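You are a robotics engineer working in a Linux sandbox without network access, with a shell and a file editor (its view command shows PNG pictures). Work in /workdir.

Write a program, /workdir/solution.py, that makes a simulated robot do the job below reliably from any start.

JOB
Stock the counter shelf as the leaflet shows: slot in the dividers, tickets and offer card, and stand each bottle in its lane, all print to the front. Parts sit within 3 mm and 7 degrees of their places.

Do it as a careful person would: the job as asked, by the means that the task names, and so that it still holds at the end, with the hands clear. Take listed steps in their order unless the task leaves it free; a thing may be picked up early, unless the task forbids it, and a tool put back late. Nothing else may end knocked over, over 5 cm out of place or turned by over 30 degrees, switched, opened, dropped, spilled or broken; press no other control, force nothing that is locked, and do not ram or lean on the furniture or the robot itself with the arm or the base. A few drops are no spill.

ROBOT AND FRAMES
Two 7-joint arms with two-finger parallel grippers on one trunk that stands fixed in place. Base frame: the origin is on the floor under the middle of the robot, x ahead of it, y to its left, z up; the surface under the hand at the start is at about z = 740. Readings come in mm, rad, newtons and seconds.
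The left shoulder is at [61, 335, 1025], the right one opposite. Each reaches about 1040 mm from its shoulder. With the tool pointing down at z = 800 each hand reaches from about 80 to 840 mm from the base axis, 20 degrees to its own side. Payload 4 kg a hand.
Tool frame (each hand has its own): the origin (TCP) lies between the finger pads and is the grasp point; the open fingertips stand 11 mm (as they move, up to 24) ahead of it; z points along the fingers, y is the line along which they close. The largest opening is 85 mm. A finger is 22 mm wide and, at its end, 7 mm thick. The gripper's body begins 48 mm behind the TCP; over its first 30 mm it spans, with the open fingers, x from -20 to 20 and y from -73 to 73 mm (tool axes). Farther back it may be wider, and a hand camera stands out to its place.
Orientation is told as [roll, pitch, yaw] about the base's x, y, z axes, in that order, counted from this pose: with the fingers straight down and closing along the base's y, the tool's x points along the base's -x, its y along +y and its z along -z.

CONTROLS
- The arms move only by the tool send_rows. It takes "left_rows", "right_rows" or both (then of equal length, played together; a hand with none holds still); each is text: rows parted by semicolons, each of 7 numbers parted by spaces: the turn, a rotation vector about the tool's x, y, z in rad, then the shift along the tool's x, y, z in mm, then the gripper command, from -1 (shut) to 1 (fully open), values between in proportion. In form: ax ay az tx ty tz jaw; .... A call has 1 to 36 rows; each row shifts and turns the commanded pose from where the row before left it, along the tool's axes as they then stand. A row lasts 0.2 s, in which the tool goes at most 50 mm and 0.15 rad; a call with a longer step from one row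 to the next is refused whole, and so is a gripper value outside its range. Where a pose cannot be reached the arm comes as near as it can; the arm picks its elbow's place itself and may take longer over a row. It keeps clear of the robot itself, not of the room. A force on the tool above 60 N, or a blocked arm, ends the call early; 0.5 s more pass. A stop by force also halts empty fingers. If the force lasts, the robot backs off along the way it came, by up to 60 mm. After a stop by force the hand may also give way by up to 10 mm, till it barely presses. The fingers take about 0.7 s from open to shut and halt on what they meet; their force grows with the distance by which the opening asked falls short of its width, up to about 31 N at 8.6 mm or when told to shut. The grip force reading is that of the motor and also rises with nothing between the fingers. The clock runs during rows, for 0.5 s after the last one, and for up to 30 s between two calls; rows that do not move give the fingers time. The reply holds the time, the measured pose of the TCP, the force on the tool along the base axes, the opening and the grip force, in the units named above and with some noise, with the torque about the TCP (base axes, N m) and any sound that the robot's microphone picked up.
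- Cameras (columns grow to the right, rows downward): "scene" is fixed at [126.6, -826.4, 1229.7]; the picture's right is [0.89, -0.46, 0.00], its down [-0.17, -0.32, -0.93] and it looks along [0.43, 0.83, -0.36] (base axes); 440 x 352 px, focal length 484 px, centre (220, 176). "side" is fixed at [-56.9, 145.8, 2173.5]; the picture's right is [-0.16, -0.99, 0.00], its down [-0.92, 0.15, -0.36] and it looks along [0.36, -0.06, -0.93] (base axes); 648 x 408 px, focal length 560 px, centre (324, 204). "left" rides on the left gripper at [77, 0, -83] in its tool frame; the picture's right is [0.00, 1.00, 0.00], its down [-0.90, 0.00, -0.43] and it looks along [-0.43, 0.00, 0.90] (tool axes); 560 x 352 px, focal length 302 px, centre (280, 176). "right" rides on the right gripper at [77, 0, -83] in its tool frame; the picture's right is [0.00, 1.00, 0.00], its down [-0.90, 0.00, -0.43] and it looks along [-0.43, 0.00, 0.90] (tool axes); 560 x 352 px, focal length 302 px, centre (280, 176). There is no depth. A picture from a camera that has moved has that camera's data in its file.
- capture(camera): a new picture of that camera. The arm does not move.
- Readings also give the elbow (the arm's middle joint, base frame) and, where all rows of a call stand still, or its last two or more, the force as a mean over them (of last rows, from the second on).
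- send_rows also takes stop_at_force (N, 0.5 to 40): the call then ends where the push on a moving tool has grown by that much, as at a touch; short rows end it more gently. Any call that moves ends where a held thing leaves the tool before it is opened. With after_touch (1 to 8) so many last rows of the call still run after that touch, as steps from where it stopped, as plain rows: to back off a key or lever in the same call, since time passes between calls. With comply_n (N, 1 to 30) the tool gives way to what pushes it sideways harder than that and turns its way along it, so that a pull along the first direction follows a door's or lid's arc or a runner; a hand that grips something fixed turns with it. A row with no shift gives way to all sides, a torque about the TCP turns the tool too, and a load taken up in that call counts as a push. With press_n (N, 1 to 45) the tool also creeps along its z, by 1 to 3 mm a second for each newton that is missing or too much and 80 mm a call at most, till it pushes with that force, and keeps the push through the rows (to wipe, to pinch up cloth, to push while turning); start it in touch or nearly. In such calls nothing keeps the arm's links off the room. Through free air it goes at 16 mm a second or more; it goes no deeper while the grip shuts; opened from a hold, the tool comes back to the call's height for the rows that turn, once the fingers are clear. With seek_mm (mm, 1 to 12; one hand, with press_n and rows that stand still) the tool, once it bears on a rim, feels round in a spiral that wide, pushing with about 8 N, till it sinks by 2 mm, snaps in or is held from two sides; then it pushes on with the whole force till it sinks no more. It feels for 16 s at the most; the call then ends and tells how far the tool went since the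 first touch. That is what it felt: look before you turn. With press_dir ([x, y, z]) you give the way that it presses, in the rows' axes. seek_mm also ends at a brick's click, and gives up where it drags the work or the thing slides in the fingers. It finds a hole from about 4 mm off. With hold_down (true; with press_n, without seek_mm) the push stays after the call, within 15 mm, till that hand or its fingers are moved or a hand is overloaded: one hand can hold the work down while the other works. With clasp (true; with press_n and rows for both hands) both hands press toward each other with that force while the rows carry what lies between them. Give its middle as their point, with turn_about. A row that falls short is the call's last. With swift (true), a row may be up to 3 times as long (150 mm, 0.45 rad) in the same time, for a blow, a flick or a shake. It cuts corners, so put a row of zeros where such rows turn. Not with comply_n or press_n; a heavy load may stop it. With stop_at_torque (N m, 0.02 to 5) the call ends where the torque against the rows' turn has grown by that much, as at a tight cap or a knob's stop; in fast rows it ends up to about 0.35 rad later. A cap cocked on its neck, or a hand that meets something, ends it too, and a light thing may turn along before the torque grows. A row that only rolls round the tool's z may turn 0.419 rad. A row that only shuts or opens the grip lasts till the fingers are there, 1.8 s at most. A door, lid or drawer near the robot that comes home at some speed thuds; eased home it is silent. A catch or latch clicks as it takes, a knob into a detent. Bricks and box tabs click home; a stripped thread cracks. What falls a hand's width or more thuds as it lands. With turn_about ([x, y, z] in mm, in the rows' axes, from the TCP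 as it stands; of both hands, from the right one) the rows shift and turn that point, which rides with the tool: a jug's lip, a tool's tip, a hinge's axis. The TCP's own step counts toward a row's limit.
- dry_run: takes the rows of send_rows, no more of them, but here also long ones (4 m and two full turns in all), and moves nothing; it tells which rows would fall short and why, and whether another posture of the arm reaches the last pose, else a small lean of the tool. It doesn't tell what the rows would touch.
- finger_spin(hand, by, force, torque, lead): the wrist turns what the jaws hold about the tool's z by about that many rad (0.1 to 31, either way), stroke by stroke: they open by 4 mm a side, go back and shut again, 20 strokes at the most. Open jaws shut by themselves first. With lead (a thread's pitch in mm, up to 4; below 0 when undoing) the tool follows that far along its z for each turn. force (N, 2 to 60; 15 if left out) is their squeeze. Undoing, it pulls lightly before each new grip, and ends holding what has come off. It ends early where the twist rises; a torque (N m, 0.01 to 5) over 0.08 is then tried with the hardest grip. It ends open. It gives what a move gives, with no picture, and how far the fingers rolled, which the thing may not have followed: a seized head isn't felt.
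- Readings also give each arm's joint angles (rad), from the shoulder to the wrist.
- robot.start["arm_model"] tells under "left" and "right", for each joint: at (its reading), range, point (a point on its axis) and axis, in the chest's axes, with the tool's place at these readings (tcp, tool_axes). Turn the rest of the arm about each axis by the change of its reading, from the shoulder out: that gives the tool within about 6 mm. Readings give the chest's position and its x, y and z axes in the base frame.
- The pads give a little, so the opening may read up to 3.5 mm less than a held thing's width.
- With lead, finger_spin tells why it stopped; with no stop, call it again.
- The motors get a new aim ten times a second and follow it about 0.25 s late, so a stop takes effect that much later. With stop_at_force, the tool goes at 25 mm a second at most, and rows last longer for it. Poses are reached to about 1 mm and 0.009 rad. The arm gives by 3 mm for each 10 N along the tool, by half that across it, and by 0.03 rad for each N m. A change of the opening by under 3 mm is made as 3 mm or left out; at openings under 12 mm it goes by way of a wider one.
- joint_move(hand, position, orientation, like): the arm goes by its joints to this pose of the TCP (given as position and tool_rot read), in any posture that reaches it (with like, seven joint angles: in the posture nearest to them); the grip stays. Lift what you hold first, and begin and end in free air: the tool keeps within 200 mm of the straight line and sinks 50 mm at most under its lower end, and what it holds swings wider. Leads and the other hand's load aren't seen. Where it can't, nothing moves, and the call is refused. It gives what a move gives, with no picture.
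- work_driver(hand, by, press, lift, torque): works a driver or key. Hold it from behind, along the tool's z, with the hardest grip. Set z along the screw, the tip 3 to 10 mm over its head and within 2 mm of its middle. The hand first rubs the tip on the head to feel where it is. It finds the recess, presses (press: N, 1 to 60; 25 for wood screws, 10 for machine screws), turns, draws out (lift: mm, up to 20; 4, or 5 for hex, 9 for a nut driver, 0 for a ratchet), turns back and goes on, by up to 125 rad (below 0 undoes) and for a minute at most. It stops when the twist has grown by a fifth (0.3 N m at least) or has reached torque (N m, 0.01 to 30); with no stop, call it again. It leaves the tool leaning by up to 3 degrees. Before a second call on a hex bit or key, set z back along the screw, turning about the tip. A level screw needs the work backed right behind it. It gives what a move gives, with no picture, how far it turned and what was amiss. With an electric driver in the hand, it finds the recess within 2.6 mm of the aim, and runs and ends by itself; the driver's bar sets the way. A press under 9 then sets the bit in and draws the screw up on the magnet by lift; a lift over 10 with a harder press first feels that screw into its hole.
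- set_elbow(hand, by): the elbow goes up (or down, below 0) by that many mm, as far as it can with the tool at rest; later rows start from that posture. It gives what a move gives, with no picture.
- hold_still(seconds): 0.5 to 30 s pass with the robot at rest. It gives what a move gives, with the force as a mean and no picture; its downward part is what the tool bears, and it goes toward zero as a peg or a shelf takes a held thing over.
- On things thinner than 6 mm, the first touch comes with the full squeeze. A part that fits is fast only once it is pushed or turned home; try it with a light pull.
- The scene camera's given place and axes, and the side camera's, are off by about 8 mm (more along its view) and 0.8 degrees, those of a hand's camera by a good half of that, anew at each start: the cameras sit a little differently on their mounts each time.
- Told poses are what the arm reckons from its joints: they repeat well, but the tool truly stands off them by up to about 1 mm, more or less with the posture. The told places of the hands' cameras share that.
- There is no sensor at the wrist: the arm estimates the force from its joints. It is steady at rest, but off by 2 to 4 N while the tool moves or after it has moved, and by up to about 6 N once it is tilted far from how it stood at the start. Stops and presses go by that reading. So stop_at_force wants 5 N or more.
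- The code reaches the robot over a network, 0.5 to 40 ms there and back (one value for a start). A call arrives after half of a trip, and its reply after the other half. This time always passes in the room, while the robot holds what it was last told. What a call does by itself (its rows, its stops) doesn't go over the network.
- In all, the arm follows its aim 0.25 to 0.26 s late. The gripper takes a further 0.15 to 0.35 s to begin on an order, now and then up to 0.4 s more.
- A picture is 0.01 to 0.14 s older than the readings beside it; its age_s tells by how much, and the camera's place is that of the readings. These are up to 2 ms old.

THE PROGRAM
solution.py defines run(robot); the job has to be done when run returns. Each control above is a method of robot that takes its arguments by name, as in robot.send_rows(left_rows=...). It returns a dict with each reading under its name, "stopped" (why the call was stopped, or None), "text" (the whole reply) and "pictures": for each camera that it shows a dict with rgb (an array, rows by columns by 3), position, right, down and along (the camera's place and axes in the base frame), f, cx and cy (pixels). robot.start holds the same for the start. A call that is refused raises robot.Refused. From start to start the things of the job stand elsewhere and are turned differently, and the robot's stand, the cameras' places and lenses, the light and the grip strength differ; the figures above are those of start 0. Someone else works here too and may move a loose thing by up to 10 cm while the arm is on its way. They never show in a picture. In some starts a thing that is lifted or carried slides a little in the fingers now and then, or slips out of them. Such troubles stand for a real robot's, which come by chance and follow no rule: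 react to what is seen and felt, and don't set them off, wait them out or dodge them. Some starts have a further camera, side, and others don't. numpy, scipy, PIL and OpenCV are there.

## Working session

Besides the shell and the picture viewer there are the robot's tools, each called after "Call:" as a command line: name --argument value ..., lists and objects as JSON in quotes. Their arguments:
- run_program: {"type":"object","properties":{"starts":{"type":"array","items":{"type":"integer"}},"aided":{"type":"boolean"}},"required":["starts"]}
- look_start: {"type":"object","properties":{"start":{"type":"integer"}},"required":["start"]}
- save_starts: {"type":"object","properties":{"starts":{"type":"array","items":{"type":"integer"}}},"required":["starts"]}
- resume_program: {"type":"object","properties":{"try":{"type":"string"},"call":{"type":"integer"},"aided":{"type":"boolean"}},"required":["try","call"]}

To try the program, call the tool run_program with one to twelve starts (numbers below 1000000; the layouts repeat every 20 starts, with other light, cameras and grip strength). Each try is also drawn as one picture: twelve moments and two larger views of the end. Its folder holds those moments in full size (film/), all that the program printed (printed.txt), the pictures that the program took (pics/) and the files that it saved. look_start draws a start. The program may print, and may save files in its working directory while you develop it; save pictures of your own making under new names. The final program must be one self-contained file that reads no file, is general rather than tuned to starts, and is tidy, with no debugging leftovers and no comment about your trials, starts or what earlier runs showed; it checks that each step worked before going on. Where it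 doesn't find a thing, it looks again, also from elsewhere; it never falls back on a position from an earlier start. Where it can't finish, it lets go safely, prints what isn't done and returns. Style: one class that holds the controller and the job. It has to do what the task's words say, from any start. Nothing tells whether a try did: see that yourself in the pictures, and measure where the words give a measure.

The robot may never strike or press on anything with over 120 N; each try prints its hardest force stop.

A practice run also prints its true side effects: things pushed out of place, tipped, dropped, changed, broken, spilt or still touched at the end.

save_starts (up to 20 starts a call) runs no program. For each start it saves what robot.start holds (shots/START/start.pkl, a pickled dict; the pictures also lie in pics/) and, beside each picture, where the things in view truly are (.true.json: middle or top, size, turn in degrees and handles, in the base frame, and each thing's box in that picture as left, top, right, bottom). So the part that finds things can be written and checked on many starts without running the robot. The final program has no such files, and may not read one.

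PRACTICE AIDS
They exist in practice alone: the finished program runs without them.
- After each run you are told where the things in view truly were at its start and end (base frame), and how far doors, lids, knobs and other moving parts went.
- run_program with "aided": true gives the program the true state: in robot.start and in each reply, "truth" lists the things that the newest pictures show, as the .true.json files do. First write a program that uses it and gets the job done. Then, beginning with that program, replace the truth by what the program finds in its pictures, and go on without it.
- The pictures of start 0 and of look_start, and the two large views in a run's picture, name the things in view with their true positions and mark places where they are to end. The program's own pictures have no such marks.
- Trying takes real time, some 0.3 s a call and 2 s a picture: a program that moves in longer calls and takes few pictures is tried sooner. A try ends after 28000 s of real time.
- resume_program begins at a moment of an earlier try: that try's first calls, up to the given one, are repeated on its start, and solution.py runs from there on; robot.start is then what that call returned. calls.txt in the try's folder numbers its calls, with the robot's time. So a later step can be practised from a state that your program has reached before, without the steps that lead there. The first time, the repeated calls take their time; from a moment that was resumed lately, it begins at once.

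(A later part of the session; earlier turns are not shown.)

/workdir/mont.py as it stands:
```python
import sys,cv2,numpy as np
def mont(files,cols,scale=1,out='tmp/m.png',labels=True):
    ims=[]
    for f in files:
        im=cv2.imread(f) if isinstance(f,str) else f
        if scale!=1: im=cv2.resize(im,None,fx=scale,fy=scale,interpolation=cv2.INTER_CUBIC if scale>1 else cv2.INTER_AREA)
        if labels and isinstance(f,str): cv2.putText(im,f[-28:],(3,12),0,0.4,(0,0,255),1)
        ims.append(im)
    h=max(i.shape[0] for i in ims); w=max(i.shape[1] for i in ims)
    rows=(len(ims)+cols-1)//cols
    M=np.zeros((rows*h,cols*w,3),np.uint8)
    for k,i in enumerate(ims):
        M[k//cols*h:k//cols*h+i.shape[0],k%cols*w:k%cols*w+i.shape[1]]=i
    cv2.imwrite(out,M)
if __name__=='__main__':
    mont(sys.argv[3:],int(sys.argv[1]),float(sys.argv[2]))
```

Call:
run_program --starts '[1]' --aided true

```text
start 1: the program ran to its end; ended at 42 s after 47 calls; force stops 0; side effects: none; picture: runs/003_start1/film.png
truly, at the start (base frame, mm): counter shelf middle [620.0, 19.0, 827.0], turned -94.0 degrees; shelf divider middle [440.0, 192.0, 776.0], turned -96.0 degrees; shelf divider middle [478.0, 188.0, 776.0], turned -96.0 degrees; shelf divider middle [429.0, 91.0, 776.0], turned -96.0 degrees; shelf divider middle [466.0, 86.0, 776.0], turned -96.0 degrees; shelf ticket middle [447.0, -95.0, 768.0], turned -96.0 degrees; shelf ticket middle [418.0, -11.0, 768.0], turned -96.0 degrees; shelf ticket middle [489.0, -59.0, 768.0], turned -96.0 degrees; shelf ticket middle [409.0, -90.0, 768.0], turned -96.0 degrees; shelf ticket middle [455.0, -15.0, 768.0], turned -96.0 degrees; special offer card middle [510.0, 133.0, 787.0], turned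 -96.0 degrees; small toilet gel bottle middle [484.0, -230.0, 819.0], turned -73.0 degrees; small toilet gel bottle middle [582.0, -335.0, 819.0], turned -103.0 degrees; small floor cleaner bottle middle [480.0, -326.0, 819.0], turned -18.0 degrees; small floor cleaner bottle middle [665.0, -232.0, 819.0], turned -146.0 degrees; small dish liquid bottle middle [569.0, -234.0, 819.0], turned 37.0 degrees
truly, at the end (base frame, mm): counter shelf middle [694.0, 8.0, 827.0], turned -96.0 degrees; shelf divider middle [440.0, 192.0, 776.0], turned -96.0 degrees; shelf divider middle [478.0, 188.0, 776.0], turned -96.0 degrees; shelf divider middle [429.0, 91.0, 776.0], turned -96.0 degrees; shelf divider middle [466.0, 86.0, 776.0], turned -96.0 degrees; shelf ticket middle [447.0, -95.0, 768.0], turned -96.0 degrees; shelf ticket middle [418.0, -11.0, 768.0], turned -96.0 degrees; shelf ticket middle [489.0, -59.0, 768.0], turned -96.0 degrees; shelf ticket middle [409.0, -90.0, 768.0], turned -96.0 degrees; shelf ticket middle [455.0, -15.0, 768.0], turned -96.0 degrees; special offer card middle [510.0, 133.0, 787.0], turned -96.0 degrees; small toilet gel bottle middle [484.0, -230.0, 819.0], turned -73.0 degrees; small toilet gel bottle middle [582.0, -335.0, 819.0], turned -103.0 degrees; small floor cleaner bottle middle [480.0, -326.0, 819.0], turned -18.0 degrees; small floor cleaner bottle middle [665.0, -232.0, 819.0], turned -146.0 degrees; small dish liquid bottle middle [569.0, -234.0, 819.0], turned 37.0 degrees
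.24 -0.1  -0.01] F [-0.3, 0.8, -1.0] w 85.3 [-0.707, 1.133, -1.735, 1.578, 1.126, 1.712, 2.271]
{'stopped': None, 'text': 'taken', 'taken': '', 'truth': [{'name': 'counter shelf', 'centre': [694.0, 8.0, 827.0], 'size': [346.0, 148.0, 174.0], 'yaw': -96.0, 'tilt': 0, 'foot_top_z': [740.0, 914.0]}, {'name': 'shelf divider', 'centre': [440.0, 192.0, 776.0], 'size': [84.0, 3.0, 56.0], 'yaw': -96.0, 'tilt': 0, 'foot_top_z': [748.0, 804.0]}, {'name': 'shelf divider', 'centre': [478.0, 188.0, 776.0], 'size': [84.0, 3.0, 56.0], 'yaw': -96.0, 'tilt': 0, 'foot_top_z': [748.0, 804.0]}, {'name': 'shelf divider', 'centre': [429.0, 91.0, 776.0], 'size': [84.0, 3.0, 56.0], 'yaw': -96.0, 'tilt': 0, 'foot_top_z': [748.0, 804.0]}, {'name': 'shelf divider', 'centre': [466.0, 86.0, 776.0], 'size': [84.0, 3.0, 56.0], 'yaw': -96.0, 'tilt': 0, 'foot_top_z': [748.0, 804.0]}, {'name': 'shelf ticket', 'centre': [447.0, -95.0, 768.0], 'size': [56.0, 2.0, 40.0], 'yaw': -96.0, 'tilt': 0, 'foot_top_z': [748.0, 788.0]}, {'name': 'shelf ticket', 'centre': [418.0, -11.0, 768.0], 'size': [56.0, 2.0, 40.0], 'yaw': -96.0, 'tilt': 0, 'foot_top_z': [748.0, 788.0]}, {'name': 'shelf ticket', 'centre': [489.0, -59.0, 768.0], 'size': [56.0, 2.0, 40.0], 'yaw': -96.0, 'tilt': 0, 'foot_top_z': [748.0, 788.0]}, {'name': 'shelf ticket', 'centre': [409.0, -90.0, 768.0], 'size': [56.0, 2.0, 40.0], 'yaw': -96.0, 'tilt': 0, 'foot_top_z': [748.0, 788.0]}, {'name': 'shelf ticket', 'centre': [455.0, -15.0, 768.0], 'size': [56.0, 2.0, 40.0], 'yaw': -96.0, 'tilt': 0, 'foot_top_z': [748.0, 788.0]}, {'name': 'special offer card', 'centre': [510.0, 133.0, 787.0], 'size': [95.0, 2.0, 78.0], 'yaw': -96.0, 'tilt': 0, 'foot_top_z': [748.0, 826.0]}, {'name': 'small toilet gel bottle', 'centre': [484.0, -230.0, 819.0], 'size': [56.0,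 33.0, 150.0], 'yaw': -73.0, 'tilt': 0, 'foot_top_z': [744.0, 894.0]}, {'name': 'small toilet gel bottle', 'centre': [582.0, -335.0, 819.0], 'size': [56.0, 33.0, 150.0], 'yaw': -103.0, 'tilt': 0, 'foot_top_z': [744.0, 894.0]}, {'name': 'small floor cleaner bottle', 'centre': [480.0, -326.0, 819.0], 'size': [56.0, 33.0, 150.0], 'yaw': -18.0, 'tilt': 0, 'foot_top_z': [744.0, 894.0]}, {'name': 'small floor cleaner bottle', 'centre': [665.0, -232.0, 819.0], 'size': [56.0, 33.0, 150.0], 'yaw': -146.0, 'tilt': 0, 'foot_top_z': [744.0, 894.0]}, {'name': 'small dish liquid bottle', 'centre': [569.0, -234.0, 819.0], 'size': [56.0, 33.0, 150.0], 'yaw': 37.0, 'tilt': 0, 'foot_top_z': [744.0, 894.0]}]}
```

```bash
cd /workdir; ls runs/003_start1 runs/003_start1/*/ | head -80; cut -c1-260 runs/003_start1/printed.txt; head -20 runs/003_start1/calls.txt | cut -c1-200
```

```text
runs/003_start1:
calls.txt
film
film.png
pics
printed.txt
shots.pkl
solution.py

runs/003_start1/film/:
00_0s.png
01_5s.png
02_5s.png
03_11s.png
04_17s.png
05_24s.png
06_24s.png
07_30s.png
08_35s.png
09_42s.png
10_42s.png
11_42s.png

runs/003_start1/pics/:
000_left.json
000_left.png
000_right.json
000_right.png
000_scene.json
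000_scene.png
000_side.json
000_side.png
002_left.json
002_left.png
004_left.json
004_left.png
007_left.json
007_left.png
009_left.json
009_left.png
011_left.json
011_left.png
014_left.json
014_left.png
017_left.json
017_left.png
020_left.json
020_left.png
022_left.json
022_left.png
024_left.json
024_left.png
026_left.json
026_left.png
028_left.json
028_left.png
031_left.json
031_left.png
033_left.json
033_left.png
035_left.json
035_left.png
038_left.json
038_left.png
040_left.json
040_left.png
042_left.json
042_left.png
045_left.json
045_left.png
047_left.json
047_left.png
049_left.json
049_left.png
051_left.json
051_left.png
054_left.json
054_left.png
['Refused', '__class__', '__copy__', '__deepcopy__', '__delattr__', '__dict__', '__dir__', '__doc__', '__eq__', '__firstlineno__', '__format__', '__ge__', '__getattr__', '__getattribute__', '__getstate__', '__gt__', '__hash__', '__init__', '__init_subclass__',
{'name': 'counter shelf', 'centre': [620.0, 19.0, 827.0], 'size': [346.0, 148.0, 174.0], 'yaw': -94.0, 'tilt': 0, 'foot_top_z': [740.0, 914.0]}
{'name': 'shelf divider', 'centre': [440.0, 192.0, 776.0], 'size': [84.0, 3.0, 56.0], 'yaw': -96.0, 'tilt': 0, 'foot_top_z': [748.0, 804.0]}
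{'name': 'shelf divider', 'centre': [478.0, 188.0, 776.0], 'size': [84.0, 3.0, 56.0], 'yaw': -96.0, 'tilt': 0, 'foot_top_z': [748.0, 804.0]}
{'name': 'shelf divider', 'centre': [429.0, 91.0, 776.0], 'size': [84.0, 3.0, 56.0], 'yaw': -96.0, 'tilt': 0, 'foot_top_z': [748.0, 804.0]}
{'name': 'shelf divider', 'centre': [466.0, 86.0, 776.0], 'size': [84.0, 3.0, 56.0], 'yaw': -96.0, 'tilt': 0, 'foot_top_z': [748.0, 804.0]}
{'name': 'shelf ticket', 'centre': [447.0, -95.0, 768.0], 'size': [56.0, 2.0, 40.0], 'yaw': -96.0, 'tilt': 0, 'foot_top_z': [748.0, 788.0]}
{'name': 'shelf ticket', 'centre': [418.0, -11.0, 768.0], 'size': [56.0, 2.0, 40.0], 'yaw': -96.0, 'tilt': 0, 'foot_top_z': [748.0, 788.0]}
{'name': 'shelf ticket', 'centre': [489.0, -59.0, 768.0], 'size': [56.0, 2.0, 40.0], 'yaw': -96.0, 'tilt': 0, 'foot_top_z': [748.0, 788.0]}
{'name': 'shelf ticket', 'centre': [409.0, -90.0, 768.0], 'size': [56.0, 2.0, 40.0], 'yaw': -96.0, 'tilt': 0, 'foot_top_z': [748.0, 788.0]}
{'name': 'shelf ticket', 'centre': [455.0, -15.0, 768.0], 'size': [56.0, 2.0, 40.0], 'yaw': -96.0, 'tilt': 0, 'foot_top_z': [748.0, 788.0]}
{'name': 'special offer card', 'centre': [510.0, 133.0, 787.0], 'size': [95.0, 2.0, 78.0], 'yaw': -96.0, 'tilt': 0, 'foot_top_z': [748.0, 826.0]}
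{'name': 'small toilet gel bottle', 'centre': [484.0, -230.0, 819.0], 'size': [56.0, 33.0, 150.0], 'yaw': -73.0, 'tilt': 0, 'foot_top_z': [744.0, 894.0]}
{'name': 'small toilet gel bottle', 'centre': [582.0, -335.0, 819.0], 'size': [56.0, 33.0, 150.0], 'yaw': -103.0, 'tilt': 0, 'foot_top_z': [744.0, 894.0]}
{'name': 'small floor cleaner bottle', 'centre': [480.0, -326.0, 819.0], 'size': [56.0, 33.0, 150.0], 'yaw': -18.0, 'tilt': 0, 'foot_top_z': [744.0, 894.0]}
{'name': 'small floor cleaner bottle', 'centre': [665.0, -232.0, 819.0], 'size': [56.0, 33.0, 150.0], 'yaw': -146.0, 'tilt': 0, 'foot_top_z': [744.0, 894.0]}
{'name': 'small dish liquid bottle', 'centre': [569.0, -234.0, 819.0], 'size': [56.0, 33.0, 150.0], 'yaw': 37.0, 'tilt': 0, 'foot_top_z': [744.0, 894.0]}
left t 1.8 err [-0.4  0.2  0.6] [-0.1   0.09  0.06] F [-0.1, 0.8, -1.4] w 85.3 [-0.377, -0.073, -0.442, 1.944, 0.005, 0.744, 3.065]
{'stopped': None, 'text': 'taken', 'taken': '', 'truth': [{'name': 'counter shelf', 'centre': [620.0, 19.0, 827.0], 'size': [346.0, 148.0, 174.0], 'yaw': -94.0, 'tilt': 0, 'foot_top_z': [740.0, 914.0]}, {'name': 'shelf divider', 'centre': [440.0, 192.0, 776.0]
left t 3.3 err [ 1.2 -0.2 -0.9] [-0.05  0.11 -0.15] F [-1.4, -0.2, 0.0] w 85.3 [-0.328, 0.335, -0.429, 1.735, 0.328, 0.506, 2.868]
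left t 5.2 err [0.  1.1 1.3] [-0.09 -0.01 -0.18] F [-1.1, -0.3, -0.6] w 85.3 [-0.019, 0.501, -0.279, 1.59, 0.504, 0.508, 2.583]
left t 7.3 err [-0.7 -2.6 -0.3] [ 0.19 -0.01  0.02] F [-0.7, 1.4, -1.5] w 85.3 [-0.527, 0.553, -0.592, 1.595, 0.522, 0.499, 2.855]
left t 9.2 err [0.5 1.5 0.8] [ 0.14 -0.12 -0.02] F [-1.7, -0.3, -0.1] w 85.3 [-0.443, 0.639, -0.433, 1.747, 0.719, 0.243, 2.655]
left t 10.9 err [ 0.6  0.  -0.1] [-0.09  0.16  0.28] F [-0.7, 0.5, -0.7] w 85.3 [0.072, 0.604, -0.15, 1.744, 0.764, 0.265, 2.278]
{'stopped': None, 'text': 'taken', 'taken': '', 'truth': [{'name': 'counter shelf', 'centre': [620.0, 19.0, 827.0], 'size': [346.0, 148.0, 174.0], 'yaw': -94.0, 'tilt': 0, 'foot_top_z': [740.0, 914.0]}, {'name': 'shelf divider', 'centre': [440.0, 192.0, 776.0]
left t 12.9 err [-0.4  0.6 -1.1] [ 0.11 -0.4   0.11] F [-0.5, 0.3, 0.0] w 85.3 [0.168, 0.506, -0.543, 1.25, 0.26, 1.447, 2.454]
left t 14.8 err [-6.5  6.2  6.4] [-0.23 -1.84  0.15] F [-0.6, -0.6, -1.9] w 85.3 [0.435, 1.124, -0.236, 0.321, 0.019, 2.063, 2.639]
left t 17.1 err [-0.9  0.1 -0.2] [-0.19 -0.27  0.1 ] F [-0.6, -0.8, -1.5] w 85.3 [0.415, 0.796, -0.284, 1.169, 0.216, 1.199, 2.513]
left t 18.2 err [ 0.2 -0.7  0. ] [-0.1   0.24 -0.01] F [-0.4, -1.4, -0.7] w 85.3 [0.258, 0.838, -0.291, 1.265, 0.241, 1.077, 2.639]
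left t 19.0 err [0.5 0.9 0.6] [ 0.38 -0.31  0.22] F [0.8, -0.1, -1.4] w 85.3 [0.274, 0.803, -0.284, 1.414, 0.258, 0.962, 2.585]
left t 20.4 err [0.1 0.2 0.2] [-0.25 -0.01 -0.04] F [-0.2, -1.0, -1.5] w 85.3 [0.836, 0.524, 0.115, 1.827, 0.627, 0.449, 1.941]
left t 21.5 err [-0.8 -0.4 -1. ] [ 0.08  0.37 -0.1 ] F [1.0, -0.8, -1.3] w 85.3 [0.586, 0.557, -0.075, 1.457, 0.471, 0.737, 2.283]
left t 24.3 err [ 0.3 -0.3  1.8] [-0.02 -0.29 -0.01] F [0.0, -1.3, -1.8] w 85.3 [0.461, 1.213, -0.176, 0.044, 0.176, 1.88, 2.744]
{'stopped': None, 'text': 'taken', 'taken': '', 'truth': [{'name': 'counter shelf', 'centre': [694.0, 8.0, 827.0], 'size': [346.0, 148.0, 174.0], 'yaw': -96.0, 'tilt': 0, 'foot_top_z': [740.0, 914.0]}, {'name': 'shelf divider', 'centre': [440.0, 192.0, 776.0],
left t 25.4 err [-0.8  0.   1.2] [ -1.65 -25.18  -0.04] F [-0.5, -0.3, -1.1] w 85.3 [0.457, 1.197, -0.178, 0.084, 0.175, 1.859, 2.738]
left t 28.0 err [ -1.1 -29.4   0.2] [ 6.000e-02 -1.100e-01  6.621e+01] F [0.2, -0.6, 0.3] w 85.3 [0.372, 1.203, -1.117, 0.216, 1.058, 1.838, 3.054]
left t 29.6 err [ 61.5 -53.5  46.3] [-0.22 -0.09 52.29] F [1.5, -0.5, -1.6] w 85.3 [0.209, 1.299, -1.784, 0.571, 1.599, 1.911, 3.063]
left t 31.1 err [ 98.  -27.7  23.7] [-0.52 -0.38 27.82] F [0.0, 0.3, -1.1] w 85.3 [0.023, 1.452, -2.047, 1.208, 1.634, 2.047, 3.054]
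left t 32.1 err [64.2 63.1 30.3] [ 0.02 -0.23 15.91] F [0.9, 1.0, -0.6] w 85.3 [0.115, 1.504, -2.051, 1.326, 1.628, 2.054, 3.061]
left t 35.4 err [-0.3  0.   0.3] [-0.11  0.01 -0.13] F [-1.3, 0.2, -1.0] w 85.3 [0.175, 1.309, -1.637, 1.403, 1.321, 1.677, 1.614]
left t 36.9 err [ 0.3  0.3 -0.4] [-0.21 -0.18  0.16] F [0.0, -1.3, -0.5] w 85.3 [0.33, 1.18, -1.438, 1.948, 1.682, 1.613, 0.949]
left t 39.0 err [-0.6 -1.2  0.1] [ 0.2   0.02 -0.01] F [-0.6, -0.5, -0.9] w 85.3 [-0.101, 1.098, -1.63, 2.356, 1.618, 1.587, 0.939]
left t 40.4 err [ 0.1 -0.6 -0.6] [-0.04  0.29  0.1 ] F [-1.6, -1.2, -1.9] w 85.3 [-0.25, 1.285, -1.738, 1.754, 1.251, 1.677, 1.663]
left t 41.9 err [0.3 1.9 0.5] [-0.24 -0.1  -0.01] F [-0.3, 0.8, -1.0] w 85.3 [-0.707, 1.133, -1.735, 1.578, 1.126, 1.712, 2.271]
{'stopped': None, 'text': 'taken', 'taken': '', 'truth': [{'name': 'counter shelf', 'centre': [694.0, 8.0, 827.0], 'size': [346.0, 148.0, 174.0], 'yaw': -96.0, 'tilt': 0, 'foot_top_z': [740.0, 914.0]}, {'name': 'shelf divider', 'centre': [440.0, 192.0, 776.0],
1 1.8 s send_rows
2 1.8 s capture
3 3.3 s send_rows
4 3.3 s capture
5 5.2 s send_rows
6 5.2 s capture
7 7.3 s send_rows
8 7.3 s capture
9 9.2 s send_rows
10 9.2 s capture
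11 10.9 s send_rows
12 10.9 s capture
13 12.9 s send_rows
14 14.8 s send_rows
15 14.9 s capture
16 17.1 s send_rows
17 17.1 s capture
18 18.2 s send_rows
19 18.2 s capture
20 19.0 s send_rows
```

```bash
cd /workdir; python3 -c "
import cv2,glob
from mont import mont
f=sorted(glob.glob('runs/003_start1/pics/*_left.png'))[1:]
mont([cv2.rotate(cv2.imread(x),cv2.ROTATE_180) for x in f[:6]],2,1.75,'tmp/m1.png')
mont([cv2.rotate(cv2.imread(x),cv2.ROTATE_180) for x in f[6:12]],2,1.75,'tmp/m2.png')
mont([cv2.rotate(cv2.imread(x),cv2.ROTATE_180) for x in f[17:23]],2,1.75,'tmp/m3.png')
"
```

```text
(no output)
```

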